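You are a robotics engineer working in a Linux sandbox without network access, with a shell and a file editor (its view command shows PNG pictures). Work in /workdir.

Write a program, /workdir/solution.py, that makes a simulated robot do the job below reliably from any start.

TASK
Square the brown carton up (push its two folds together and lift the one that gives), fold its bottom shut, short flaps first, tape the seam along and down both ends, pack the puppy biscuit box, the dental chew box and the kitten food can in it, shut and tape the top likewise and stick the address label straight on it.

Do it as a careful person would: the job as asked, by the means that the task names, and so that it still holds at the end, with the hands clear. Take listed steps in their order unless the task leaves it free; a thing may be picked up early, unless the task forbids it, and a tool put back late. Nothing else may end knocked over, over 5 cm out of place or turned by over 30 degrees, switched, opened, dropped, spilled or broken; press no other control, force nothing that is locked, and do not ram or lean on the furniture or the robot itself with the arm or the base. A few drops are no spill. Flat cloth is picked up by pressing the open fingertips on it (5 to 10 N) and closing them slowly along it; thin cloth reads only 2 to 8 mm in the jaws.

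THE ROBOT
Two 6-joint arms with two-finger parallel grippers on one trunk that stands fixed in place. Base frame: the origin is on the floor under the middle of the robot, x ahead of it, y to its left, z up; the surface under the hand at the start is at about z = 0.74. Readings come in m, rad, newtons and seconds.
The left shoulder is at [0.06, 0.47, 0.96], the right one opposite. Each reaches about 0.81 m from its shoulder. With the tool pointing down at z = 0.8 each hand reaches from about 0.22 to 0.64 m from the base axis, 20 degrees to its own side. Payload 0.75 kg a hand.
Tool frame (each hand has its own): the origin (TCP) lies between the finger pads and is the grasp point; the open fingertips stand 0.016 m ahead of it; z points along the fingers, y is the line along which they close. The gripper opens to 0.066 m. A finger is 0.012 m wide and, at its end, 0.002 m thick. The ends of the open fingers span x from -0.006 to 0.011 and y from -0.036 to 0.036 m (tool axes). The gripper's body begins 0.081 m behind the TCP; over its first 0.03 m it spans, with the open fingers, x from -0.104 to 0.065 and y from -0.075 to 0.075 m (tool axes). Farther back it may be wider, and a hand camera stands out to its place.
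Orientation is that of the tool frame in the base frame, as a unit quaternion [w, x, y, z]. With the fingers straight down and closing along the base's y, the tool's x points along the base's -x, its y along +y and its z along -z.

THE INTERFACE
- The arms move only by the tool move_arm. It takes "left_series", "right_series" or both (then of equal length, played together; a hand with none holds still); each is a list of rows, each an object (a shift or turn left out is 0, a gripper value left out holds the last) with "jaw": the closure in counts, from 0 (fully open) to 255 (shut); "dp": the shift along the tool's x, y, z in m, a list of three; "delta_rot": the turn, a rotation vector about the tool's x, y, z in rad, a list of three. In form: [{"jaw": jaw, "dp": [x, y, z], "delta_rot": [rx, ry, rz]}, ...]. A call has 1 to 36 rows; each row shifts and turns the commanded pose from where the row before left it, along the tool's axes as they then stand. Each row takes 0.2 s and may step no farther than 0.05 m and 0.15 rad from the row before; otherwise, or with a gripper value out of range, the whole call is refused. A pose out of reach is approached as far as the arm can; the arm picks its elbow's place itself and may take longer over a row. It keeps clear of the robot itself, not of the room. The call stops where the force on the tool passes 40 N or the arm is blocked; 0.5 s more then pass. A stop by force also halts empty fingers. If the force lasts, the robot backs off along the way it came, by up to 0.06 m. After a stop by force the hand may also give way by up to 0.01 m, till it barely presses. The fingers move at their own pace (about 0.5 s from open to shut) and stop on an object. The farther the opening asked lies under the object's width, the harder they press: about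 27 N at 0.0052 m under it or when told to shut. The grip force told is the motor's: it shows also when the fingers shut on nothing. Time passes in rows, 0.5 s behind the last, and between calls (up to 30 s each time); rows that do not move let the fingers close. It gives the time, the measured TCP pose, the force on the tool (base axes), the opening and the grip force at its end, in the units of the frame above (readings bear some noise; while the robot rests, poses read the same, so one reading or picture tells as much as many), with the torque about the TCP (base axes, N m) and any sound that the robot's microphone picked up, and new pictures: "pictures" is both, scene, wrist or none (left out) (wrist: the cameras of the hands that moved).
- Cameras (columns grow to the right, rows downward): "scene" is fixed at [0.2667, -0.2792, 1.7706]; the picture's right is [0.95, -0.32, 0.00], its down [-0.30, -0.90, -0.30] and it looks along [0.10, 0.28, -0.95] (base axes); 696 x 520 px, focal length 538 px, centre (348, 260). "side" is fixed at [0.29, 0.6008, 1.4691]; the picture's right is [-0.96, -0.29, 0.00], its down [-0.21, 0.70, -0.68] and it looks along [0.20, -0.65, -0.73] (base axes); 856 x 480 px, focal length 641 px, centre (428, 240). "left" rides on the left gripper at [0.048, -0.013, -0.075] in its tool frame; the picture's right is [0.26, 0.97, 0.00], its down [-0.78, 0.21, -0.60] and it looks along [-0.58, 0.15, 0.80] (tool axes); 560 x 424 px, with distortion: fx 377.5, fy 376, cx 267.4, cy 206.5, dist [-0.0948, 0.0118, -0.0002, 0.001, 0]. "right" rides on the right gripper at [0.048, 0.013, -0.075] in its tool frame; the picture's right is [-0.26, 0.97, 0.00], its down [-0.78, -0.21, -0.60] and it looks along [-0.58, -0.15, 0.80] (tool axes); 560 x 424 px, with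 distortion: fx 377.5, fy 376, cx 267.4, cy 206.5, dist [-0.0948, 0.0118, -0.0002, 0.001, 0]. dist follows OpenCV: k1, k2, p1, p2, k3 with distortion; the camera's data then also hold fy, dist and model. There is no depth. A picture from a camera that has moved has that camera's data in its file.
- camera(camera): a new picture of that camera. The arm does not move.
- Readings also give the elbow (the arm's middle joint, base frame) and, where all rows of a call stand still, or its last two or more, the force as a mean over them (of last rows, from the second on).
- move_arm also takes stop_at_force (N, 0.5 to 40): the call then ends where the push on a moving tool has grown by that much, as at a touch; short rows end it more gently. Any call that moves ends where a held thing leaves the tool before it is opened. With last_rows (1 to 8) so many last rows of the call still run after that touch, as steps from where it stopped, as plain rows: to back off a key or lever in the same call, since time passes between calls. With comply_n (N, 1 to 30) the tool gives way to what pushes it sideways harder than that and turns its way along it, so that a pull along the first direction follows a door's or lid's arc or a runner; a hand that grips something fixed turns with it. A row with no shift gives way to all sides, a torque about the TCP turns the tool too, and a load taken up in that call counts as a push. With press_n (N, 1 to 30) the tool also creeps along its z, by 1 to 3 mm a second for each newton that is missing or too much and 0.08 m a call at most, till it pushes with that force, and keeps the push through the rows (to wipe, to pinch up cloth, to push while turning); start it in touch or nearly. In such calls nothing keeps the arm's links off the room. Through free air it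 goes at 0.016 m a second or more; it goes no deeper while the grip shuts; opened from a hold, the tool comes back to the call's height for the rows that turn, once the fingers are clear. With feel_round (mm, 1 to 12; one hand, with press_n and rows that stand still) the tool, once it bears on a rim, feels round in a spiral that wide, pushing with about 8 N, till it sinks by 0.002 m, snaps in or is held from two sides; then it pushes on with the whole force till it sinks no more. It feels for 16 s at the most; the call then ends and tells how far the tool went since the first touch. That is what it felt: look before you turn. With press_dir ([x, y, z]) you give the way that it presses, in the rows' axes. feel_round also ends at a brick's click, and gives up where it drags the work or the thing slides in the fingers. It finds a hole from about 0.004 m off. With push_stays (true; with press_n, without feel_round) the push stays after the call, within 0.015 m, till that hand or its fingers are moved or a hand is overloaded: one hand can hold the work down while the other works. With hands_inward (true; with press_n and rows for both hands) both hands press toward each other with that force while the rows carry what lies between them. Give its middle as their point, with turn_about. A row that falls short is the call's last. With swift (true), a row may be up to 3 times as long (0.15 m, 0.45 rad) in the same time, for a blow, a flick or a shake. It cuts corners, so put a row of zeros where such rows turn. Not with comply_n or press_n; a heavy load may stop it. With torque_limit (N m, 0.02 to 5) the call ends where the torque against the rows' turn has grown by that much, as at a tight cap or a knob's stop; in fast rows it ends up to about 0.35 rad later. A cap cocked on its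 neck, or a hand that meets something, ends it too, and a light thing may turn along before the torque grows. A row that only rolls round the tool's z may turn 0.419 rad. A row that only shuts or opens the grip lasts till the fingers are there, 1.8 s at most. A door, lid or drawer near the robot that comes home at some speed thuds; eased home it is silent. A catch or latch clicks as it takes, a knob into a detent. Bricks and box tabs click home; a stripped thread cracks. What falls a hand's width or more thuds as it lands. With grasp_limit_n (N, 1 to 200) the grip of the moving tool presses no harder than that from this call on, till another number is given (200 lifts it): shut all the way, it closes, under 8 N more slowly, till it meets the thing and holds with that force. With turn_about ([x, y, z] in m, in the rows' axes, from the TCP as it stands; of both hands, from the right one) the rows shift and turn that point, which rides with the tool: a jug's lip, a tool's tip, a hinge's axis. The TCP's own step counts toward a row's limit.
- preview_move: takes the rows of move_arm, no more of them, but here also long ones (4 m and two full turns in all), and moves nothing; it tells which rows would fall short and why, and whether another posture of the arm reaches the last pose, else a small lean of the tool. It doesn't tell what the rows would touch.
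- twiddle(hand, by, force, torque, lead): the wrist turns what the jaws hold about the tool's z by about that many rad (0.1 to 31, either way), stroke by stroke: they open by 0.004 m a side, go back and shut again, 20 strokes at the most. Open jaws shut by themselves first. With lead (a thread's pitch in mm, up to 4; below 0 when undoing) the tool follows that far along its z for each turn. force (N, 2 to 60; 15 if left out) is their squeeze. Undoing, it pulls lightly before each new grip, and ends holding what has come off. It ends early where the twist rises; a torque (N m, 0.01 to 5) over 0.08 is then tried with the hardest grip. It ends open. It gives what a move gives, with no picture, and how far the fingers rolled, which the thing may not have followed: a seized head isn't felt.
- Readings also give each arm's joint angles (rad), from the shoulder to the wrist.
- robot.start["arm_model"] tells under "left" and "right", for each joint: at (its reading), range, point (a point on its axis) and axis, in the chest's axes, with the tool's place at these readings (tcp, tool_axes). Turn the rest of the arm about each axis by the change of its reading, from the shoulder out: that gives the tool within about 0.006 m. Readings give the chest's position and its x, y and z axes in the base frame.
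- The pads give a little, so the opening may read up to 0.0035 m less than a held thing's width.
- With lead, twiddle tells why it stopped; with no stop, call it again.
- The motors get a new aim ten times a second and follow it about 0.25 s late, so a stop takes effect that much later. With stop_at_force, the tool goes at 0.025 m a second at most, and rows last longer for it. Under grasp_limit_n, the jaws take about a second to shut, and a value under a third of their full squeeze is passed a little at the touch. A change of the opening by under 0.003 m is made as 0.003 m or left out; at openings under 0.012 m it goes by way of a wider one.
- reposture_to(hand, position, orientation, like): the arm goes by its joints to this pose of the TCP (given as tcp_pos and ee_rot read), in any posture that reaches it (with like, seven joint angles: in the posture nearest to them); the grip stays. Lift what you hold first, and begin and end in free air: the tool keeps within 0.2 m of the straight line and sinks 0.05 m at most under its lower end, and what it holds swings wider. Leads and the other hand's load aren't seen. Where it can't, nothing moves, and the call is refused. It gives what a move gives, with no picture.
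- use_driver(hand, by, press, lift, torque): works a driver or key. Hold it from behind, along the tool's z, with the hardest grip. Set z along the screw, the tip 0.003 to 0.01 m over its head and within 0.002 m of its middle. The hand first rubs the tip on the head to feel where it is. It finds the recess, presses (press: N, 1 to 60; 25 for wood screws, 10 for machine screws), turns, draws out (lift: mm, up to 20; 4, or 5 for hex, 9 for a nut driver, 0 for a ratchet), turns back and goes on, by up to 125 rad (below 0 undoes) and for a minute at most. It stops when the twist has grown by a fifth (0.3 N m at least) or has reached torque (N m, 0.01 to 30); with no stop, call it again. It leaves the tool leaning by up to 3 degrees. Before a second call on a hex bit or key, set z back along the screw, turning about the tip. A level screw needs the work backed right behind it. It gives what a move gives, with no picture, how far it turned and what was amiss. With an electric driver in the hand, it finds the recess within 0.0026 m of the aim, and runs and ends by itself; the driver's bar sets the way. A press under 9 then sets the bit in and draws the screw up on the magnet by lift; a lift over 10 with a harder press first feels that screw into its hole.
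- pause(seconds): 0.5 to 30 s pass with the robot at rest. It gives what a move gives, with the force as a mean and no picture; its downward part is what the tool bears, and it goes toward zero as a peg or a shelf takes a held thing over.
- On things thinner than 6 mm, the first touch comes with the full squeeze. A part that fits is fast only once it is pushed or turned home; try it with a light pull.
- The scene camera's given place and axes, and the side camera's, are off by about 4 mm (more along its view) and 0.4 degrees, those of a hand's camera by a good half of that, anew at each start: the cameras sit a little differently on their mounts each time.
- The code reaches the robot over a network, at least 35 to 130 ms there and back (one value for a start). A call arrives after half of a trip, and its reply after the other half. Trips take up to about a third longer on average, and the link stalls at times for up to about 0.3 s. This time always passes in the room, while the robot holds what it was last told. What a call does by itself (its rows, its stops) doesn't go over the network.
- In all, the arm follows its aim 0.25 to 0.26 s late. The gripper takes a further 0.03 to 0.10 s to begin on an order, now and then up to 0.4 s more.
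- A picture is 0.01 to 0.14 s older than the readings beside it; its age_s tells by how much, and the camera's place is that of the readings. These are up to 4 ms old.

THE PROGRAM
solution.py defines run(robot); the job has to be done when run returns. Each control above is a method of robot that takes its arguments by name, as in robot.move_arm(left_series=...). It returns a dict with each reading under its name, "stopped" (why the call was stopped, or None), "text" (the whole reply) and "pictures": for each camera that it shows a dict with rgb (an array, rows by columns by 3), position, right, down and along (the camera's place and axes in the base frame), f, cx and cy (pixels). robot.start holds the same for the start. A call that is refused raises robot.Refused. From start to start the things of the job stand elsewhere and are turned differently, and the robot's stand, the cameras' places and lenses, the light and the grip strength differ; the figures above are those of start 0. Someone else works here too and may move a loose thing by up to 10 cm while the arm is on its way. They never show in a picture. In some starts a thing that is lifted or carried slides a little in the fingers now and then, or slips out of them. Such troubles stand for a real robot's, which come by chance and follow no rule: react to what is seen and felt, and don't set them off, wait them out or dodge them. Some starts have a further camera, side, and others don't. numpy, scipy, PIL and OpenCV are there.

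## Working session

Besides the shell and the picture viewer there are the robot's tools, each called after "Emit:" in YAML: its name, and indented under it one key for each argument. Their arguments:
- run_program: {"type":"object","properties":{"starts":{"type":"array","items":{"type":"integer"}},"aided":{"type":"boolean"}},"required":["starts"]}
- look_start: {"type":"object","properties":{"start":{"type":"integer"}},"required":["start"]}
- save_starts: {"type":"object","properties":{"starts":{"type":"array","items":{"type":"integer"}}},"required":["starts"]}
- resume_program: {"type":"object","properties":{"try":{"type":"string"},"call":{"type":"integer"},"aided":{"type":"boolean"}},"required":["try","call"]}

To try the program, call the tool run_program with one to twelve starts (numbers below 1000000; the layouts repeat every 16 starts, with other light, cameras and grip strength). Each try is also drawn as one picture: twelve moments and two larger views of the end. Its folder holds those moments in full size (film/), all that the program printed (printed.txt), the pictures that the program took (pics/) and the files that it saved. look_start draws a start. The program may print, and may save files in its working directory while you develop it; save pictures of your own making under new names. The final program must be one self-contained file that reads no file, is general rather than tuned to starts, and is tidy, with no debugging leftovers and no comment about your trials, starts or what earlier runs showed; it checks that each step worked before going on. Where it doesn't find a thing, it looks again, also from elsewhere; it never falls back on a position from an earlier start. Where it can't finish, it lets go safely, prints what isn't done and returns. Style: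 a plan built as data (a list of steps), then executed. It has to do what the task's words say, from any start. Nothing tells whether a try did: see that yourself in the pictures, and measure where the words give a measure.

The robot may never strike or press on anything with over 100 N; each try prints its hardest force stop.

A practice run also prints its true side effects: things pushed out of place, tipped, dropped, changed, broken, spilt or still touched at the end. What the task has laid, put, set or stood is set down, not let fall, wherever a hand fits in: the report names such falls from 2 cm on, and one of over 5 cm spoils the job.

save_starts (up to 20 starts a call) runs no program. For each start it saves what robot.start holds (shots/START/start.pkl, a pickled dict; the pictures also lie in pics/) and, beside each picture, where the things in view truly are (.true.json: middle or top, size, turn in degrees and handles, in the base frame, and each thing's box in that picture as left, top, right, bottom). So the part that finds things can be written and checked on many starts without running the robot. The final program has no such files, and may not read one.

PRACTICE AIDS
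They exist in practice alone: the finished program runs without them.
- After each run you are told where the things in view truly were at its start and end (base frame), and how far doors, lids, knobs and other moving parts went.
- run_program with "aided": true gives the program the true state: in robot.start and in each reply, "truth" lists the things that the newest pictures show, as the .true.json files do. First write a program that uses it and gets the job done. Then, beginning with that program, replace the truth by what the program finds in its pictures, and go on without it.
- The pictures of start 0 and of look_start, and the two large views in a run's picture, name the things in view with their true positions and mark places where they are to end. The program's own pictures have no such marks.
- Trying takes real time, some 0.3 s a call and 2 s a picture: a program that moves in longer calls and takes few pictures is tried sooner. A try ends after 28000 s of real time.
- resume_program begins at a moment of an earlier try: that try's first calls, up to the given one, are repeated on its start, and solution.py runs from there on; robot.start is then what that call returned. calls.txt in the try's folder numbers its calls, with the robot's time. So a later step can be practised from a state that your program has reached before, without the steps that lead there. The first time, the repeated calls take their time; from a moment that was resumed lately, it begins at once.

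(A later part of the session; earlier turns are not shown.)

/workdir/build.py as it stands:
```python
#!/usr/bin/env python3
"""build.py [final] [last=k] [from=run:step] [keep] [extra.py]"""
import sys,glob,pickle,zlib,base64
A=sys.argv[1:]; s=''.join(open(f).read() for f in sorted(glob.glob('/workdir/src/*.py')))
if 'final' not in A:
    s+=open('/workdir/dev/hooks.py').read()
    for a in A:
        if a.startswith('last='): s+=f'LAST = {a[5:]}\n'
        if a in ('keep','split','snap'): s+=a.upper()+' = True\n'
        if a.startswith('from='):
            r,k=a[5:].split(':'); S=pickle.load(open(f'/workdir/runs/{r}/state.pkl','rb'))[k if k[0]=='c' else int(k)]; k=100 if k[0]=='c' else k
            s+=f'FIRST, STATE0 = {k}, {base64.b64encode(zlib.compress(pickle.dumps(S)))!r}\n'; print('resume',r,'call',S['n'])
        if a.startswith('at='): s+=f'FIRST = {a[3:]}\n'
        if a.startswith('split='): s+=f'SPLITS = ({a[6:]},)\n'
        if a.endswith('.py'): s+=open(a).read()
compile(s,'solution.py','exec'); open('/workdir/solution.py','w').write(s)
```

```bash
cd /workdir; grep -v "^   \.\[" runs/142_start208/log.txt | cut -c1-170 | tail -42; ./build.py from=141_start211:12 last=14
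```

```text
STEP 5 tape the bottom [122] t=0
  plan scripts 0.0 
  plan taking_the_gun 0.0 swivel:5
  see[124] tape gun q0.75/1 [382,-539] 4 err[0,2] -0.5 z0.769 t0
   g[130] goal[241,-312,-81] m[2,3,4] true[395,-233,-91] off[0,2,0] p0 F[1,0,-7] w22 lm[-3,1,7] 
  plan showing_the_gun 0.0 
  grip[137] [48,-1,16] 48.3 sw0.0 q0.61 err handle[-4,0,4] centre[-4,-1,4]
  plan holding_shut 0.0 
   g[139] goal[127,23,265] m[2,2,1] true[118,15,81] off[0,0,0] p0 F[-1,-2,-6] w22 lm[-1,1,0] 
   g[140] goal[127,23,265] m[2,2,1] true[117,17,81] off[0,0,0] p0 F[-1,-1,-6] w22 lm[0,1,-2] 
  see[142] brown carton q0.83/1 [376,-147] [-27,90,90,90,90,90] err[1,-2,1] 0.1 | C[335,-223,876] y-27 t90 wall=90 bb=90 fb=90 lb=90 rb=90 
  plan taping 0.0 
   g[144] goal[150,-6,-45] m[1,1,-2] true[148,-7,-54] off[0,0,0] p0 F[0,0,-3] w22 lm[0,1,-2] 
   g[145] goal[138,-7,-45] m[-4,-1,3] true[139,-10,-52] off[0,0,1] p6 F[10,4,-3] w22 lm[0,1,-2] rip
   g[146] goal[138,-7,-10] m[-12,4,0] true[138,-3,-22] off[-4,0,1] p7 F[0,-4,-6] w23 lm[0,1,-2] rip, rip
   g[147] goal[109,-1,22] m[-3,0,4] true[107,5,20] off[-4,0,1] p0 F[3,4,-2] w22 lm[0,1,-2] 
   g[148] goal[86,-1,12] m[2,-3,3] true[90,-2,10] off[-1,0,-2] p8 F[2,2,5] w22 lm[0,1,-2] rip, rip
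   g[149] goal[53,-1,12] m[0,-1,4] true[52,1,10] off[-3,2,3] p8 F[2,3,4] w22 lm[0,1,-2] rip
   g[150] goal[19,-1,12] m[1,-2,3] true[17,1,10] off[-3,3,4] p8 F[0,3,4] w22 lm[0,1,-2] rip
   g[151] goal[-14,-1,12] m[1,0,4] true[-17,1,9] off[-3,4,3] p8 F[2,3,4] w22 lm[0,1,-2] rip
   g[152] goal[-9,-3,12] m[-3,-1,4] true[-15,-2,9] off[-4,4,4] p8 F[0,0,-1] w22 lm[1,1,0] 
   g[154] goal[-9,3,12] m[-5,0,5] true[-18,6,10] off[-4,4,4] p8 F[1,0,-3] w22 lm[-6,-1,2] 
   g[155] goal[-49,-2,13] m[7,3,4] true[-42,2,11] off[-4,4,4] p8 F[3,-1,8] w22 lm[-4,2,2] rip
   g[156] goal[-89,-3,12] m[-5,4,4] true[-91,-1,11] off[-9,2,4] p8 F[2,-3,3] w22 lm[-4,2,2] rip, rip
   g[158] goal[-142,-6,-18] m[-5,-1,2] true[-141,-13,-20] off[-6,-1,4] p0 F[3,-2,-3] w22 lm[-4,3,1] rip
   g[159] goal[-134,-8,-18] m[-2,-2,5] true[-132,-19,-22] off[-2,-1,2] p8 F[-11,2,-5] w22 lm[-3,3,2] 
   g[160] goal[-134,-8,-18] m[-2,-2,5] true[-132,-18,-22] off[-2,0,2] p8 F[-11,3,-4] w22 lm[-3,3,2] 
   g[161] goal[-146,-8,-22] m[-2,0,3] true[-144,-18,-29] off[-2,0,2] p0 F[3,-2,-3] w22 lm[-3,3,2] 
   g[162] goal[-146,-8,-22] m[-2,14,2] true[-146,-1,-33] off[-2,14,2] p0 F[3,-2,-3] w22 lm[-3,3,2] 
   g[163] goal[-133,-6,-22] m[1,14,7] true[-131,0,-29] off[-2,15,2] p8 F[-12,3,-6] w22 lm[-2,3,2] rip
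   g[165] goal[-240,-11,35] m[-4,17,2] true[-256,7,28] off[-2,15,2] p0 F[2,-3,-6] w22 lm[-2,1,6] rip,snap
  plan laying_the_gun_down 0.0 swivel:5
  see[174] tape gun q0.76/1 [376,-548] 8 err[0,1] 0.1 z0.769 t0
  see[179] brown carton q0.64/1 [373,-139] [-27,90,90,90,90,90] err[1,-1,1] 0.6 | C[331,-215,876] y-28 t90 wall=90 bb=90 fb=90 lb=90 rb=90 
ALL DONE
END [179] t=444.8
resume 141_start211 call 411
```

Emit:
resume_program:
  try: "141_start211"
  call: 411
  aided: true

```text
start 211: the program ran to its end; ended at 1083 s after 100 calls; force stops 0; side effects: none; picture: runs/143_start211/film.png
truly, at the start (base frame, m): brown carton middle [0.373, -0.189, 0.742], turned -88.0 degrees; puppy biscuit box middle [0.408, 0.07, 0.759], turned -117.0 degrees; brown carton inside top [0.328, -0.191, 0.828], turned -88.0 degrees; dental chew box middle [0.319, 0.175, 0.756], turned -173.0 degrees; kitten food can middle [0.293, 0.07, 0.759], turned -81.0 degrees; address label middle [0.544, 0.124, 0.815], turned -95.0 degrees; brown carton back top flap middle [0.474, -0.355, 0.752], turned to 0.0 degrees (shut 90.0, open 0.0); brown carton back wall middle [0.38, -0.359, 0.752], turned to 178.0 degrees (shut 90.0, open 0.0); blue ball middle [0.339, 0.251, 0.762], turned -90.0 degrees; orange ball middle [0.277, 0.251, 0.762], turned -90.0 degrees; thumb nut middle [0.42, 0.221, 0.747], turned -90.0 degrees; brown carton front top flap middle [0.466, -0.185, 0.742], turned to 0.0 degrees (shut 90.0, open 0.0); brown carton left top flap middle [0.461, -0.15, 0.749], turned to 0.0 degrees (shut 90.0, open 0.0); pompom teaser middle [0.51, 0.217, 0.778], turned -90.0 degrees; ball stand middle [0.308, 0.283, 0.744], turned -90.0 degrees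; brown carton left wall middle [0.371, -0.154, 0.749], turned to 2.0 degrees (shut 90.0, open 0.0)
truly, at the end (base frame, m): brown carton middle [0.351, -0.191, 0.792], turned 149.0 degrees; address label middle [0.409, -0.079, 0.845], turned -121.0 degrees; brown carton front top flap middle [0.373, -0.154, 0.843], turned to 90.1 degrees (shut 90.0, open 0.0); brown carton right top flap middle [0.327, -0.074, 0.839], turned to 90.0 degrees (shut 90.0, open 0.0); brown carton back top flap middle [0.415, -0.078, 0.843], turned to 90.3 degrees (shut 90.0, open 0.0); brown carton left top flap middle [0.461, -0.158, 0.839], turned to 90.0 degrees (shut 90.0, open 0.0); brown carton right wall middle [0.29, -0.052, 0.792], turned to 88.7 degrees (shut 90.0, open 0.0); brown carton back wall middle [0.438, -0.041, 0.792], turned to 91.3 degrees (shut 90.0, open 0.0); brown carton left wall middle [0.498, -0.179, 0.792], turned to 88.7 degrees (shut 90.0, open 0.0); brown carton right bottom flap middle [0.327, -0.074, 0.745], turned to 89.7 degrees (shut 90.0, open 0.0); label feeder middle [0.57, 0.121, 0.777], turned -95.0 degrees; thumb nut middle [0.42, 0.221, 0.747], turned -90.0 degrees; pompom teaser middle [0.51, 0.217, 0.778], turned -90.0 degrees; blue ball middle [0.339, 0.251, 0.762], turned -90.0 degrees; orange ball middle [0.277, 0.251, 0.762], turned -90.0 degrees; ball stand middle [0.308, 0.283, 0.744], turned -90.0 degrees
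truly, parts that move: brown carton back top flap turns from 90 (shut) to 0 (open) degrees: 0 at the start, -1.1 to 90.3 on the way, 90.3 at the end; brown carton back wall turns from 90 (shut) to 0 (open) degrees: 178 at the start, 47.3 to 178 on the way, 91.3 at the end; brown carton front top flap turns from 90 (shut) to 0 (open) degrees: 0 at the start, -0.9 to 90.3 on the way, 90.1 at the end; brown carton left top flap turns from 90 (shut) to 0 (open) degrees: 0 at the start, 0 to 131.2 on the way, 90 at the end; brown carton left wall turns from 90 (shut) to 0 (open) degrees: 2 at the start, 2 to 132.7 on the way, 88.7 at the end; brown carton right bottom flap turns from 90 (shut) to 0 (open) degrees: -0 at the start, -0 to 136.9 on the way, 89.7 at the end; brown carton back bottom flap turns from 90 (shut) to 0 (open) degrees: 0 at the start, 0 to 90.3 on the way, 90 at the end; brown carton left bottom flap turns from 90 (shut) to 0 (open) degrees: 0 at the start, 0 to 136.9 on the way, 89.7 at the end
```

```bash
cd /workdir; grep -v "^   \.\[" runs/143_start211/log.txt | cut -c1-170 | tail -62
```

```text
STEP 12 tape the top [411] t=0
  plan scripts 0.4 hold_roll:-1 hold_pitch:38 hold_swivel:-15 last_lead:62 rise:0.09 change:0.0 hover:(-0.01, 0.025)
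  plan taking_the_gun 0.0 
  see[413] tape gun q0.77/1 [347,-562] 2 err[-18,1] -1.5 z0.769 t0
   g[419] goal[244,-369,3] m[3,1,1] true[411,-291,-14] off[2,0,4] p0 F[0,0,-5] w22 lm[-2,0,3] 
  plan showing_the_gun 0.0 
  grip[426] [30,6,9] 44.6 sw2.2 q0.20 err handle[-11,-5,1] centre[-11,-5,1]
  plan holding_shut 0.1 hold_roll:-1 hold_pitch:55
   g[428] goal[122,18,265] m[-2,4,-2] true[99,-1,64] off[0,0,0] p0 F[-2,-3,-6] w22 lm[-1,-2,-2] 
   g[429] goal[122,18,265] m[-3,5,-2] true[98,0,65] off[0,0,0] p0 F[-2,-1,-5] w22 lm[0,3,0] 
  see[431] brown carton q0.84/1 [388,-119] [-32,90,90,90,90,90] err[-5,-2,1] -0.6 | C[349,-192,792] y149 t90 wall=89 bb=90 bt=90 fb=90 ft=90 lb=90 lt=90 rt=90 
  plan taping 0.3 last_lead:62 rise:0.09 change:0.045 hover:(-0.01, 0.025)
   g[433] goal[143,-12,-45] m[-1,2,-4] true[151,5,-48] off[0,0,0] p0 F[-3,-3,-5] w22 lm[1,3,-1] 
   g[434] goal[131,-12,-45] m[-9,2,4] true[137,3,-42] off[0,-1,3] p6 F[9,4,-4] w22 lm[1,3,-1] rip
   g[435] goal[131,-12,-10] m[-25,5,2] true[136,7,-13] off[-9,-1,3] p7 F[6,1,-7] w24 lm[0,3,-1] rip
   g[436] goal[103,-6,22] m[-15,2,4] true[91,0,23] off[-9,-1,3] p0 F[2,4,-3] w22 lm[1,3,0] 
   g[437] goal[80,-6,13] m[0,-4,-1] true[86,-7,10] off[1,-2,0] p8 F[2,2,6] w22 lm[1,3,0] rip
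   g[438] goal[66,-6,13] m[0,-2,-2] true[75,-7,10] off[1,1,-1] p8 F[1,3,4] w22 lm[1,3,0] rip
   g[439] goal[53,-5,13] m[1,-1,-3] true[65,-5,10] off[1,2,-2] p8 F[1,3,5] w22 lm[1,3,0] rip
   g[440] goal[40,-5,13] m[1,0,-4] true[54,-4,10] off[0,3,-3] p8 F[1,3,5] w22 lm[1,3,0] 
   g[441] goal[39,-4,13] m[1,0,-4] true[52,-1,10] off[-1,3,-4] p8 F[2,2,5] w22 lm[2,0,0] 
   g[443] goal[39,-4,13] m[0,0,-5] true[50,-4,10] off[-1,3,-4] p8 F[0,1,4] w22 lm[-3,2,-2] 
   g[444] goal[-61,-5,12] m[-4,3,-10] true[-46,6,11] off[-1,3,-4] p8 F[0,-2,0] w22 lm[-3,2,-2] rip, rip, rip
   g[445] goal[-101,-5,12] m[-1,1,-16] true[-86,10,11] off[2,1,-10] p8 F[3,-2,2] w22 lm[-3,2,-2] rip, rip
   g[447] goal[-154,-5,-18] m[-4,1,-16] true[-170,22,-22] off[2,0,-15] p0 F[4,-3,-3] w22 lm[-3,2,-2] rip
   g[448] goal[-142,-5,-18] m[21,-2,3] true[-135,22,-5] off[5,-1,-3] p8 F[-6,4,-6] w22 lm[-2,2,-2] 
   g[449] goal[-142,-5,-18] m[25,-3,3] true[-134,18,-7] off[19,-2,-3] p8 F[-9,3,-5] w22 lm[-2,2,-2] 
   g[450] goal[-154,-5,-22] m[11,-1,-2] true[-159,17,-17] off[19,-2,-3] p0 F[4,-3,-3] w22 lm[-2,2,-2] 
   g[451] goal[-154,-5,-22] m[14,13,-6] true[-156,30,-20] off[19,13,-3] p0 F[3,-4,-3] w22 lm[-2,2,-2] 
   g[452] goal[-142,-5,-22] m[27,11,3] true[-135,31,-16] off[19,13,-3] p8 F[-9,3,-6] w22 lm[-2,2,-2] 
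   g[453] goal[-154,-5,-22] m[12,13,-4] true[-160,29,-22] off[19,13,-3] p0 F[3,-3,-3] w22 lm[-2,2,-2] 
   g[454] goal[-154,-5,-22] m[13,-16,-2] true[-161,1,-19] off[19,-17,-3] p0 F[-4,4,-5] w22 lm[-2,2,-2] 
   g[455] goal[-142,-3,-22] m[29,-20,0] true[-134,0,-20] off[19,-18,-3] p8 F[-7,2,-8] w22 lm[-2,2,-2] rip
   g[457] goal[-250,-2,95] m[13,-16,-3] true[-223,-2,102] off[19,-18,-3] p0 F[4,-3,-6] w22 lm[1,0,0] rip,snap
  plan laying_the_gun_down 0.0 
  see[466] tape gun q0.78/1 [343,-555] 1 err[-18,1] -2.0 z0.769 t0
  see[471] brown carton q0.69/1 [387,-118] [-31,90,90,90,90,90] err[-5,-2,1] -0.5 | C[349,-191,792] y149 t90 wall=89 bt=90 ft=90 lt=90 rt=90 
STEP 13 take the address label [471] t=1011.8
  plan scripts 0.1 right_lean:35
  see[475] address labe q0.56/1 [540,118] -6 err[-4,-6] -0.6 z0.815 t0
  plan labelling 0.0 
  see[477] address labe q0.72/1 [539,118] -6 err[-5,-6] -1.1 z0.815 t0
STEP 14 stick the label on [483] t=1032.5
  see[487] brown carton q0.59/1 [387,-117] [-31,90,90,90,90,90] err[-6,-1,1] -0.2 | C[349,-191,792] y149 t90 wall=89 bb=90 bt=90 ft=90 lt=90 rt=90 
  plan smoothing 0.1 right_lean:35
  see[506] brown carton q0.71/1 [388,-118] [-31,90,90,90,90,90] err[-6,-2,1] -0.5 | C[351,-191,792] y149 t90 wall=89 bb=90 bt=90 ft=90 lt=90 rb=90 rt=90 
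  see[511] address labe q0.88/1 [402,-81] -31 err[-7,-2] -0.5 z0.845 t0
ALL DONE
END [511] t=1083.2
```

View /workdir/runs/143_start211/film.png

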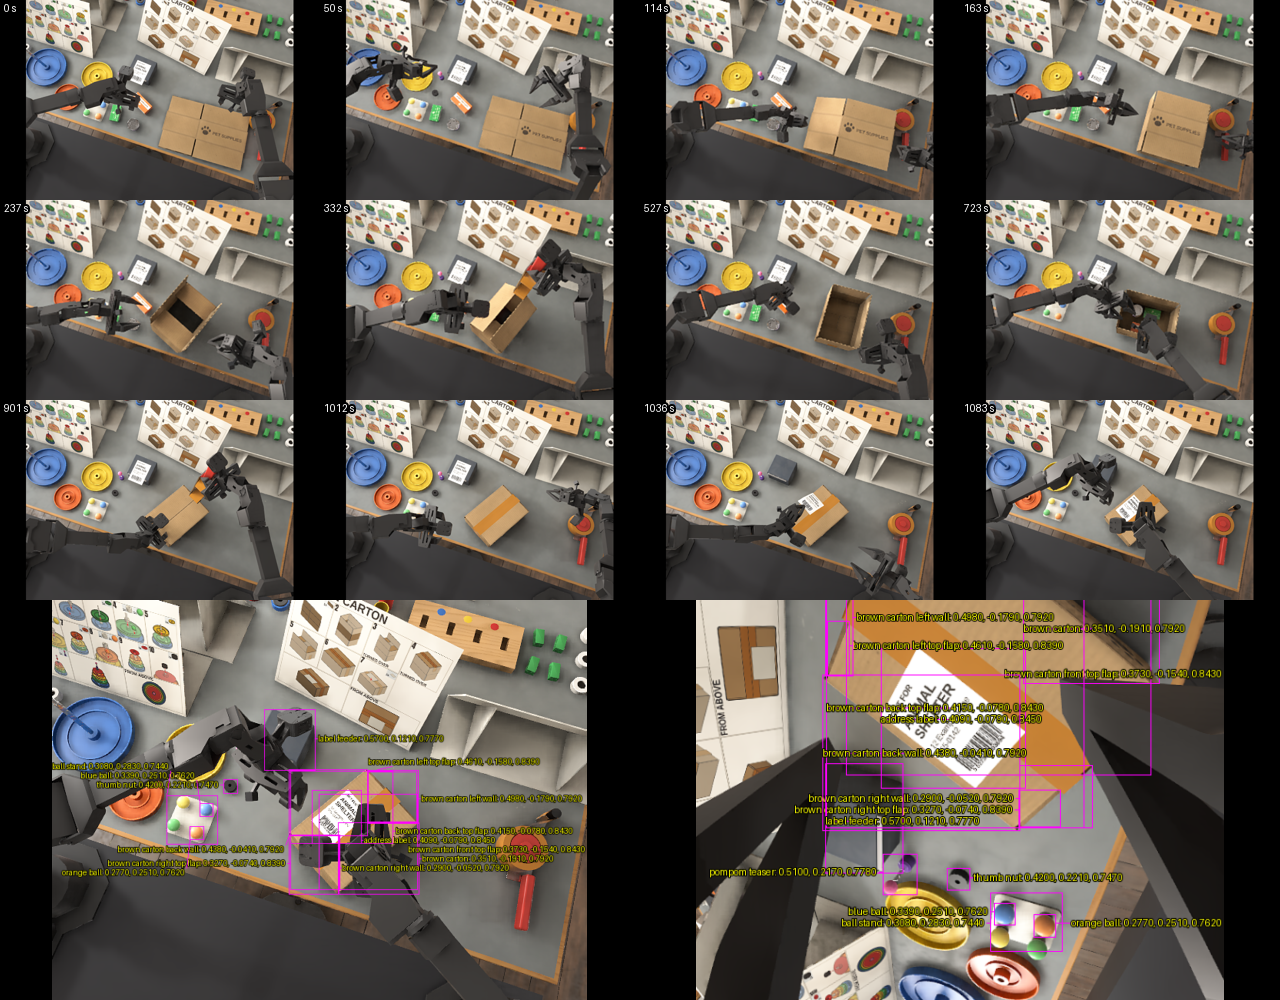

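```bash
cd /workdir; ./build.py; cp -r src /tmp/src_144
```

```text
(no output)
```

Emit:
run_program:
  starts: [305,312,315,319,304,314,308,307,306,310,313,318]
  aided: true

```text
start 305: the program ran to its end; ended at 1071 s after 545 calls; force stops 0; side effects: none; picture: runs/144_start305/film.png
truly, at the start (base frame, m): brown carton middle [0.46, -0.113, 0.742], turned -90.0 degrees; puppy biscuit box middle [0.481, 0.086, 0.759], turned 70.0 degrees; brown carton inside top [0.415, -0.113, 0.828], turned -90.0 degrees; dental chew box middle [0.313, 0.223, 0.756], turned 93.0 degrees; kitten food can middle [0.317, 0.087, 0.759], turned 77.0 degrees; address label middle [0.575, 0.148, 0.815], turned -90.0 degrees; orange ball middle [0.327, 0.301, 0.762], turned -90.0 degrees; blue ball middle [0.389, 0.301, 0.762], turned -90.0 degrees; thumb nut middle [0.47, 0.271, 0.747], turned -90.0 degrees; ball stand middle [0.358, 0.333, 0.744], turned -90.0 degrees; green ball middle [0.327, 0.363, 0.762], turned -90.0 degrees; brown carton left bottom flap middle [0.37, -0.077, 0.749], turned to 0.0 degrees (shut 90.0, open 0.0); yellow ball middle [0.389, 0.363, 0.762], turned -90.0 degrees; brown carton front bottom flap middle [0.366, -0.113, 0.742], turned to 0.0 degrees (shut 90.0, open 0.0); pompom teaser middle [0.56, 0.267, 0.778], turned -90.0 degrees; brown carton back bottom flap middle [0.366, -0.282, 0.752], turned to 0.0 degrees (shut 90.0, open 0.0)
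truly, at the end (base frame, m): brown carton middle [0.359, -0.213, 0.792], turned 156.0 degrees; puppy biscuit box middle [0.378, -0.175, 0.766], turned 155.0 degrees; address label middle [0.575, 0.148, 0.815], turned -90.0 degrees; brown carton front top flap middle [0.373, -0.183, 0.871], turned to 50.4 degrees (shut 90.0, open 0.0); brown carton back top flap middle [0.414, -0.083, 0.871], turned to 49.2 degrees (shut 90.0, open 0.0); brown carton right top flap middle [0.322, -0.101, 0.841], turned to 88.1 degrees (shut 90.0, open 0.0); brown carton right wall middle [0.282, -0.084, 0.792], turned to 89.0 degrees (shut 90.0, open 0.0); brown carton back wall middle [0.428, -0.054, 0.792], turned to 91.0 degrees (shut 90.0, open 0.0); brown carton left top flap middle [0.465, -0.166, 0.841], turned to 88.1 degrees (shut 90.0, open 0.0); brown carton right bottom flap middle [0.322, -0.101, 0.745], turned to 89.7 degrees (shut 90.0, open 0.0); brown carton back bottom flap middle [0.41, -0.093, 0.742], turned to 90.0 degrees (shut 90.0, open 0.0); brown carton left wall middle [0.505, -0.183, 0.792], turned to 89.0 degrees (shut 90.0, open 0.0); brown carton left bottom flap middle [0.465, -0.166, 0.745], turned to 89.7 degrees (shut 90.0, open 0.0); orange ball middle [0.327, 0.301, 0.762], turned -90.0 degrees; blue ball middle [0.389, 0.301, 0.762], turned -90.0 degrees; label feeder middle [0.601, 0.148, 0.777], turned -90.0 degrees
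truly, parts that move: brown carton left bottom flap turns from 90 (shut) to 0 (open) degrees: 0 at the start, 0 to 138.2 on the way, 89.7 at the end; brown carton front bottom flap turns from 90 (shut) to 0 (open) degrees: 0 at the start, -0.4 to 90.3 on the way, 90 at the end; brown carton back bottom flap turns from 90 (shut) to 0 (open) degrees: 0 at the start, 0 to 90.3 on the way, 90 at the end; brown carton right bottom flap turns from 90 (shut) to 0 (open) degrees: -0 at the start, -0 to 136.9 on the way, 89.7 at the end; brown carton right wall turns from 90 (shut) to 0 (open) degrees: 2 at the start, 2 to 132.7 on the way, 89 at the end; brown carton back wall turns from 90 (shut) to 0 (open) degrees: 178 at the start, 47.3 to 178 on the way, 91 at the end; brown carton right top flap turns from 90 (shut) to 0 (open) degrees: -0 at the start, -0 to 127.8 on the way, 88.1 at the end; brown carton left wall turns from 90 (shut) to 0 (open) degrees: 2 at the start, 2 to 132.7 on the way, 89 at the end

start 312: the program ran to its end; ended at 1249 s after 564 calls; force stops 0; side effects: none; picture: runs/144_start312/film.png
truly, at the start (base frame, m): brown carton middle [0.433, -0.139, 0.742], turned -71.0 degrees; puppy biscuit box middle [0.424, 0.103, 0.759], turned 88.0 degrees; brown carton inside top [0.391, -0.153, 0.828], turned -71.0 degrees; dental chew box middle [0.39, 0.22, 0.756], turned 153.0 degrees; kitten food can middle [0.318, 0.08, 0.759], turned -88.0 degrees; address label middle [0.604, 0.088, 0.815], turned -84.0 degrees; brown carton left bottom flap middle [0.336, -0.134, 0.749], turned to 0.0 degrees (shut 90.0, open 0.0); brown carton front bottom flap middle [0.344, -0.169, 0.742], turned to 0.0 degrees (shut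 90.0, open 0.0); brown carton left wall middle [0.422, -0.105, 0.749], turned to 2.0 degrees (shut 90.0, open 0.0); orange ball middle [0.327, 0.301, 0.762], turned -90.0 degrees; blue ball middle [0.389, 0.301, 0.762], turned -90.0 degrees; green ball middle [0.327, 0.363, 0.762], turned -90.0 degrees; brown carton left top flap middle [0.507, -0.077, 0.749], turned to 0.0 degrees (shut 90.0, open 0.0); ball stand middle [0.358, 0.333, 0.744], turned -90.0 degrees; brown carton back bottom flap middle [0.398, -0.33, 0.752], turned to 0.0 degrees (shut 90.0, open 0.0); yellow ball middle [0.389, 0.363, 0.762], turned -90.0 degrees
truly, at the end (base frame, m): brown carton middle [0.372, -0.207, 0.792], turned 157.0 degrees; address label middle [0.416, -0.09, 0.845], turned -113.0 degrees; brown carton front top flap middle [0.389, -0.167, 0.843], turned to 90.1 degrees (shut 90.0, open 0.0); brown carton right top flap middle [0.333, -0.094, 0.839], turned to 90.0 degrees (shut 90.0, open 0.0); brown carton back top flap middle [0.42, -0.085, 0.843], turned to 90.3 degrees (shut 90.0, open 0.0); brown carton left top flap middle [0.476, -0.158, 0.839], turned to 90.0 degrees (shut 90.0, open 0.0); brown carton right wall middle [0.293, -0.078, 0.792], turned to 88.7 degrees (shut 90.0, open 0.0); brown carton back wall middle [0.437, -0.046, 0.792], turned to 91.3 degrees (shut 90.0, open 0.0); brown carton left wall middle [0.516, -0.175, 0.792], turned to 88.7 degrees (shut 90.0, open 0.0); brown carton front bottom flap middle [0.389, -0.167, 0.742], turned to 90.0 degrees (shut 90.0, open 0.0); label feeder middle [0.63, 0.09, 0.777], turned -84.0 degrees; orange ball middle [0.327, 0.301, 0.762], turned -90.0 degrees; blue ball middle [0.389, 0.301, 0.762],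 turned -90.0 degrees; thumb nut middle [0.47, 0.271, 0.747], turned -90.0 degrees; pompom teaser middle [0.56, 0.267, 0.778], turned -90.0 degrees; ball stand middle [0.358, 0.333, 0.744], turned -90.0 degrees
truly, parts that move: brown carton left bottom flap turns from 90 (shut) to 0 (open) degrees: 0 at the start, 0 to 137.5 on the way, 89.7 at the end; brown carton front bottom flap turns from 90 (shut) to 0 (open) degrees: 0 at the start, -0.2 to 90.3 on the way, 90 at the end; brown carton left wall turns from 90 (shut) to 0 (open) degrees: 2 at the start, 2 to 133.1 on the way, 88.7 at the end; brown carton left top flap turns from 90 (shut) to 0 (open) degrees: 0 at the start, 0 to 131.8 on the way, 90 at the end; brown carton back bottom flap turns from 90 (shut) to 0 (open) degrees: 0 at the start, 0 to 90.3 on the way, 90.1 at the end; brown carton right bottom flap turns from 90 (shut) to 0 (open) degrees: -0 at the start, -0 to 137.4 on the way, 89.7 at the end; brown carton right wall turns from 90 (shut) to 0 (open) degrees: 2 at the start, 2 to 133.1 on the way, 88.7 at the end; brown carton back wall turns from 90 (shut) to 0 (open) degrees: 178 at the start, 46.9 to 178 on the way, 91.3 at the end

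start 315: the program ran to its end; ended at 1095 s after 489 calls; force stops 0; side effects: none; picture: runs/144_start315/film.png
truly, at the start (base frame, m): brown carton middle [0.369, -0.159, 0.742], turned -76.0 degrees; puppy biscuit box middle [0.486, 0.105, 0.759], turned -74.0 degrees; brown carton inside top [0.325, -0.169, 0.828], turned -76.0 degrees; dental chew box middle [0.349, 0.145, 0.756], turned 7.0 degrees; kitten food can middle [0.328, 0.036, 0.759], turned 60.0 degrees; address label middle [0.597, 0.083, 0.815], turned -98.0 degrees; orange ball middle [0.327, 0.301, 0.762], turned -90.0 degrees; blue ball middle [0.389, 0.301, 0.762], turned -90.0 degrees; thumb nut middle [0.47, 0.27, 0.747], turned -90.0 degrees; brown carton left bottom flap middle [0.273, -0.145, 0.749], turned to 0.0 degrees (shut 90.0, open 0.0); ball stand middle [0.358, 0.332, 0.744], turned -90.0 degrees; brown carton front bottom flap middle [0.278, -0.18, 0.742], turned to 0.0 degrees (shut 90.0, open 0.0); brown carton left wall middle [0.361, -0.124, 0.749], turned to 2.0 degrees (shut 90.0, open 0.0); green ball middle [0.327, 0.363, 0.762], turned -90.0 degrees; yellow ball middle [0.389, 0.363, 0.762], turned -90.0 degrees; pompom teaser middle [0.56, 0.267, 0.778], turned -90.0 degrees
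truly, at the end (base frame, m): brown carton middle [0.357, -0.208, 0.792], turned 158.0 degrees; address label middle [0.401, -0.09, 0.845], turned -111.0 degrees; brown carton front top flap middle [0.374, -0.168, 0.843], turned to 90.1 degrees (shut 90.0, open 0.0); brown carton right top flap middle [0.315, -0.097, 0.839], turned to 90.0 degrees (shut 90.0, open 0.0); brown carton back top flap middle [0.403, -0.086, 0.843], turned to 90.3 degrees (shut 90.0, open 0.0); brown carton left top flap middle [0.461, -0.157, 0.839], turned to 90.0 degrees (shut 90.0, open 0.0); brown carton right wall middle [0.275, -0.082, 0.792], turned to 88.7 degrees (shut 90.0, open 0.0); brown carton back wall middle [0.419, -0.046, 0.792], turned to 91.3 degrees (shut 90.0, open 0.0); brown carton left wall middle [0.501, -0.172, 0.792], turned to 88.7 degrees (shut 90.0, open 0.0); brown carton front bottom flap middle [0.374, -0.168, 0.742], turned to 90.0 degrees (shut 90.0, open 0.0); orange ball middle [0.327, 0.301, 0.762], turned -90.0 degrees; label feeder middle [0.623, 0.079, 0.777], turned -98.0 degrees; blue ball middle [0.389, 0.301, 0.762], turned -90.0 degrees; thumb nut middle [0.47, 0.27, 0.747], turned -90.0 degrees; pompom teaser middle [0.56, 0.267, 0.778], turned -90.0 degrees; ball stand middle [0.358, 0.332, 0.744], turned -90.0 degrees
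truly, parts that move: brown carton left bottom flap turns from 90 (shut) to 0 (open) degrees: 0 at the start, 0 to 137 on the way, 89.7 at the end; brown carton front bottom flap turns from 90 (shut) to 0 (open) degrees: 0 at the start, 0 to 90.3 on the way, 90 at the end; brown carton left wall turns from 90 (shut) to 0 (open) degrees: 2 at the start, 2 to 132.2 on the way, 88.7 at the end; brown carton right bottom flap turns from 90 (shut) to 0 (open) degrees: -0 at the start, -0 to 137.2 on the way, 89.7 at the end; brown carton back bottom flap turns from 90 (shut) to 0 (open) degrees: 0 at the start, 0 to 90.3 on the way, 90 at the end; brown carton right wall turns from 90 (shut) to 0 (open) degrees: 2 at the start, 2 to 132.2 on the way, 88.7 at the end; brown carton back wall turns from 90 (shut) to 0 (open) degrees: 178 at the start, 47.8 to 178 on the way, 91.3 at the end; brown carton back top flap turns from 90 (shut) to 0 (open) degrees: 0 at the start, -1.1 to 90.3 on the way, 90.3 at the end

start 319: the program ran to its end; ended at 1179 s after 566 calls; force stops 0; side effects: none; picture: runs/144_start319/film.png
truly, at the start (base frame, m): brown carton middle [0.451, -0.134, 0.742], turned -92.0 degrees; puppy biscuit box middle [0.478, 0.13, 0.759], turned 35.0 degrees; brown carton inside top [0.407, -0.132, 0.828], turned -92.0 degrees; dental chew box middle [0.333, 0.212, 0.756], turned 117.0 degrees; kitten food can middle [0.363, 0.093, 0.759], turned -91.0 degrees; address label middle [0.596, 0.11, 0.815], turned -81.0 degrees; brown carton left bottom flap middle [0.363, -0.095, 0.749], turned to 0.0 degrees (shut 90.0, open 0.0); brown carton front bottom flap middle [0.357, -0.13, 0.742], turned to 0.0 degrees (shut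 90.0, open 0.0); brown carton left wall middle [0.453, -0.099, 0.749], turned to 2.0 degrees (shut 90.0, open 0.0); brown carton back bottom flap middle [0.351, -0.3, 0.752], turned to 0.0 degrees (shut 90.0, open 0.0); orange ball middle [0.327, 0.301, 0.762], turned -90.0 degrees; blue ball middle [0.389, 0.301, 0.762], turned -90.0 degrees; brown carton back wall middle [0.445, -0.303, 0.752], turned to 178.0 degrees (shut 90.0, open 0.0); brown carton right bottom flap middle [0.354, -0.335, 0.745], turned to -0.0 degrees (shut 90.0, open 0.0); brown carton left top flap middle [0.542, -0.102, 0.749], turned to 0.0 degrees (shut 90.0, open 0.0); brown carton front top flap middle [0.545, -0.137, 0.742], turned to 0.0 degrees (shut 90.0, open 0.0)
truly, at the end (base frame, m): brown carton middle [0.372, -0.218, 0.792], turned 157.0 degrees; address label middle [0.422, -0.096, 0.845], turned -114.0 degrees; brown carton front top flap middle [0.39, -0.178, 0.843], turned to 90.2 degrees (shut 90.0, open 0.0); brown carton right top flap middle [0.333, -0.105, 0.839], turned to 90.0 degrees (shut 90.0, open 0.0); brown carton back top flap middle [0.421, -0.097, 0.843], turned to 90.3 degrees (shut 90.0, open 0.0); brown carton left top flap middle [0.477, -0.169, 0.839], turned to 90.0 degrees (shut 90.0, open 0.0); brown carton right wall middle [0.294, -0.089, 0.792], turned to 88.8 degrees (shut 90.0, open 0.0); brown carton back wall middle [0.438, -0.057, 0.792], turned to 91.2 degrees (shut 90.0, open 0.0); brown carton left wall middle [0.517, -0.185, 0.792], turned to 88.8 degrees (shut 90.0, open 0.0); brown carton back bottom flap middle [0.421, -0.097, 0.742], turned to 90.0 degrees (shut 90.0, open 0.0); label feeder middle [0.622, 0.114, 0.777], turned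 -81.0 degrees; orange ball middle [0.327, 0.301, 0.762], turned -90.0 degrees; blue ball middle [0.389, 0.301, 0.762], turned -90.0 degrees; thumb nut middle [0.47, 0.27, 0.747], turned -90.0 degrees; red tape gun middle [0.451, -0.492, 0.769], turned 8.0 degrees; pompom teaser middle [0.56, 0.267, 0.778], turned -90.0 degrees
truly, parts that move: brown carton left bottom flap turns from 90 (shut) to 0 (open) degrees: 0 at the start, 0 to 137.4 on the way, 89.7 at the end; brown carton front bottom flap turns from 90 (shut) to 0 (open) degrees: 0 at the start, -1.1 to 90.3 on the way, 90 at the end; brown carton left wall turns from 90 (shut) to 0 (open) degrees: 2 at the start, 2 to 132.8 on the way, 88.8 at the end; brown carton back bottom flap turns from 90 (shut) to 0 (open) degrees: 0 at the start, 0 to 90.3 on the way, 90 at the end; brown carton back wall turns from 90 (shut) to 0 (open) degrees: 178 at the start, 47.2 to 178 on the way, 91.2 at the end; brown carton right bottom flap turns from 90 (shut) to 0 (open) degrees: -0 at the start, -0 to 137.9 on the way, 89.7 at the end; brown carton left top flap turns from 90 (shut) to 0 (open) degrees: 0 at the start, 0 to 130.3 on the way, 90 at the end; brown carton front top flap turns from 90 (shut) to 0 (open) degrees: 0 at the start, -0.8 to 90.3 on the way, 90.2 at the end

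start 304: the program ran to its end; ended at 1232 s after 556 calls; force stops 0; side effects: none; picture: runs/144_start304/film.png
truly, at the start (base frame, m): brown carton middle [0.46, -0.113, 0.742], turned -90.0 degrees; puppy biscuit box middle [0.445, 0.137, 0.759], turned -86.0 degrees; brown carton inside top [0.415, -0.113, 0.828], turned -90.0 degrees; dental chew box middle [0.316, 0.192, 0.756], turned 68.0 degrees; kitten food can middle [0.369, 0.095, 0.759], turned -88.0 degrees; address label middle [0.575, 0.147, 0.815], turned -90.0 degrees; blue ball middle [0.389, 0.301, 0.762], turned -90.0 degrees; orange ball middle [0.327, 0.301, 0.762], turned -90.0 degrees; thumb nut middle [0.47, 0.27, 0.747], turned -90.0 degrees; yellow ball middle [0.389, 0.363, 0.762], turned -90.0 degrees; green ball middle [0.327, 0.363, 0.762], turned -90.0 degrees; ball stand middle [0.358, 0.332, 0.744], turned -90.0 degrees; pompom teaser middle [0.56, 0.267, 0.778], turned -90.0 degrees; brown carton front bottom flap middle [0.366, -0.113, 0.742], turned to 0.0 degrees (shut 90.0, open 0.0); brown carton left bottom flap middle [0.37, -0.077, 0.749], turned to 0.0 degrees (shut 90.0, open 0.0); brown carton back bottom flap middle [0.366, -0.282, 0.752], turned to 0.0 degrees (shut 90.0, open 0.0)
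truly, at the end (base frame, m): brown carton middle [0.364, -0.21, 0.792], turned 157.0 degrees; address label middle [0.41, -0.089, 0.845], turned -112.0 degrees; brown carton front top flap middle [0.381, -0.17, 0.843], turned to 90.1 degrees (shut 90.0, open 0.0); brown carton right top flap middle [0.324, -0.098, 0.839], turned to 90.0 degrees (shut 90.0, open 0.0); brown carton back top flap middle [0.412, -0.089, 0.843], turned to 90.3 degrees (shut 90.0, open 0.0); brown carton left top flap middle [0.468, -0.161, 0.839], turned to 90.0 degrees (shut 90.0, open 0.0); brown carton back wall middle [0.429, -0.049, 0.792], turned to 91.0 degrees (shut 90.0, open 0.0); brown carton right wall middle [0.284, -0.082, 0.792], turned to 89.0 degrees (shut 90.0, open 0.0); brown carton left wall middle [0.509, -0.177, 0.792], turned to 89.0 degrees (shut 90.0, open 0.0); brown carton front bottom flap middle [0.381, -0.17, 0.742], turned to 90.0 degrees (shut 90.0, open 0.0); label feeder middle [0.601, 0.147, 0.777], turned -90.0 degrees; orange ball middle [0.327, 0.301, 0.762], turned -90.0 degrees; blue ball middle [0.389, 0.301, 0.762], turned -90.0 degrees; thumb nut middle [0.47, 0.27, 0.747], turned -90.0 degrees; pompom teaser middle [0.56, 0.267, 0.778], turned -90.0 degrees; ball stand middle [0.358, 0.332, 0.744], turned -90.0 degrees
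truly, parts that move: brown carton front bottom flap turns from 90 (shut) to 0 (open) degrees: 0 at the start, -0.2 to 90.3 on the way, 90 at the end; brown carton left bottom flap turns from 90 (shut) to 0 (open) degrees: 0 at the start, 0 to 137.1 on the way, 89.7 at the end; brown carton back bottom flap turns from 90 (shut) to 0 (open) degrees: 0 at the start, 0 to 90.3 on the way, 90 at the end; brown carton right bottom flap turns from 90 (shut) to 0 (open) degrees: -0 at the start, -0 to 137.1 on the way, 89.7 at the end; brown carton right wall turns from 90 (shut) to 0 (open) degrees: 2 at the start, 2 to 132.5 on the way, 89 at the end; brown carton back wall turns from 90 (shut) to 0 (open) degrees: 178 at the start, 47.5 to 178 on the way, 91 at the end; brown carton right top flap turns from 90 (shut) to 0 (open) degrees: -0 at the start, -0 to 127.8 on the way, 90 at the end; brown carton back top flap turns from 90 (shut) to 0 (open) degrees: 0 at the start, -0.4 to 90.3 on the way, 90.3 at the end

start 314: the program ran to its end; ended at 1106 s after 500 calls; force stops 0; side effects: none; picture: runs/144_start314/film.png
truly, at the start (base frame, m): brown carton middle [0.441, -0.136, 0.742], turned -93.0 degrees; puppy biscuit box middle [0.417, 0.115, 0.759], turned 126.0 degrees; brown carton inside top [0.396, -0.133, 0.828], turned -93.0 degrees; dental chew box middle [0.303, 0.148, 0.756], turned 15.0 degrees; kitten food can middle [0.295, 0.04, 0.759], turned -127.0 degrees; address label middle [0.534, 0.087, 0.815], turned -106.0 degrees; brown carton left bottom flap middle [0.353, -0.096, 0.749], turned to 0.0 degrees (shut 90.0, open 0.0); brown carton front bottom flap middle [0.347, -0.13, 0.742], turned to 0.0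 degrees (shut 90.0, open 0.0); blue ball middle [0.339, 0.251, 0.762], turned -90.0 degrees; orange ball middle [0.277, 0.251, 0.762], turned -90.0 degrees; thumb nut middle [0.42, 0.22, 0.747], turned -90.0 degrees; brown carton back bottom flap middle [0.337, -0.3, 0.752], turned to 0.0 degrees (shut 90.0, open 0.0); brown carton left wall middle [0.443, -0.101, 0.749], turned to 2.0 degrees (shut 90.0, open 0.0); pompom teaser middle [0.51, 0.217, 0.778], turned -90.0 degrees; yellow ball middle [0.339, 0.313, 0.762], turned -90.0 degrees; ball stand middle [0.308, 0.282, 0.744], turned -90.0 degrees
truly, at the end (base frame, m): brown carton middle [0.345, -0.204, 0.792], turned 152.0 degrees; address label middle [0.402, -0.081, 0.845], turned -116.0 degrees; brown carton front top flap middle [0.365, -0.166, 0.843], turned to 90.1 degrees (shut 90.0, open 0.0); brown carton right top flap middle [0.315, -0.089, 0.839], turned to 90.0 degrees (shut 90.0, open 0.0); brown carton back top flap middle [0.403, -0.087, 0.843], turned to 90.3 degrees (shut 90.0, open 0.0); brown carton left top flap middle [0.453, -0.164, 0.839], turned to 90.0 degrees (shut 90.0, open 0.0); brown carton back wall middle [0.423, -0.049, 0.792], turned to 91.3 degrees (shut 90.0, open 0.0); brown carton right wall middle [0.276, -0.069, 0.792], turned to 88.7 degrees (shut 90.0, open 0.0); brown carton left wall middle [0.492, -0.184, 0.792], turned to 88.7 degrees (shut 90.0, open 0.0); brown carton right bottom flap middle [0.315, -0.089, 0.745], turned to 89.7 degrees (shut 90.0, open 0.0); label feeder middle [0.559, 0.08, 0.777], turned -106.0 degrees; thumb nut middle [0.42, 0.22, 0.747], turned -90.0 degrees; blue ball middle [0.339, 0.251, 0.762], turned -90.0 degrees; pompom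 teaser middle [0.51, 0.217, 0.778], turned -90.0 degrees; orange ball middle [0.277, 0.251, 0.762], turned -90.0 degrees; ball stand middle [0.308, 0.282, 0.744], turned -90.0 degrees
truly, parts that move: brown carton left bottom flap turns from 90 (shut) to 0 (open) degrees: 0 at the start, 0 to 137.4 on the way, 89.7 at the end; brown carton front bottom flap turns from 90 (shut) to 0 (open) degrees: 0 at the start, 0 to 90.3 on the way, 90 at the end; brown carton back bottom flap turns from 90 (shut) to 0 (open) degrees: 0 at the start, 0 to 90.3 on the way, 90 at the end; brown carton left wall turns from 90 (shut) to 0 (open) degrees: 2 at the start, 2 to 134.5 on the way, 88.7 at the end; brown carton right bottom flap turns from 90 (shut) to 0 (open) degrees: -0 at the start, -0 to 137.6 on the way, 89.7 at the end; brown carton right wall turns from 90 (shut) to 0 (open) degrees: 2 at the start, 2 to 134.5 on the way, 88.7 at the end; brown carton back wall turns from 90 (shut) to 0 (open) degrees: 178 at the start, 45.5 to 178 on the way, 91.3 at the end; brown carton back top flap turns from 90 (shut) to 0 (open) degrees: 0 at the start, -1 to 90.3 on the way, 90.3 at the end

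start 308: the program ran to its end; ended at 1150 s after 561 calls; force stops 0; side effects: none; picture: runs/144_start308/film.png
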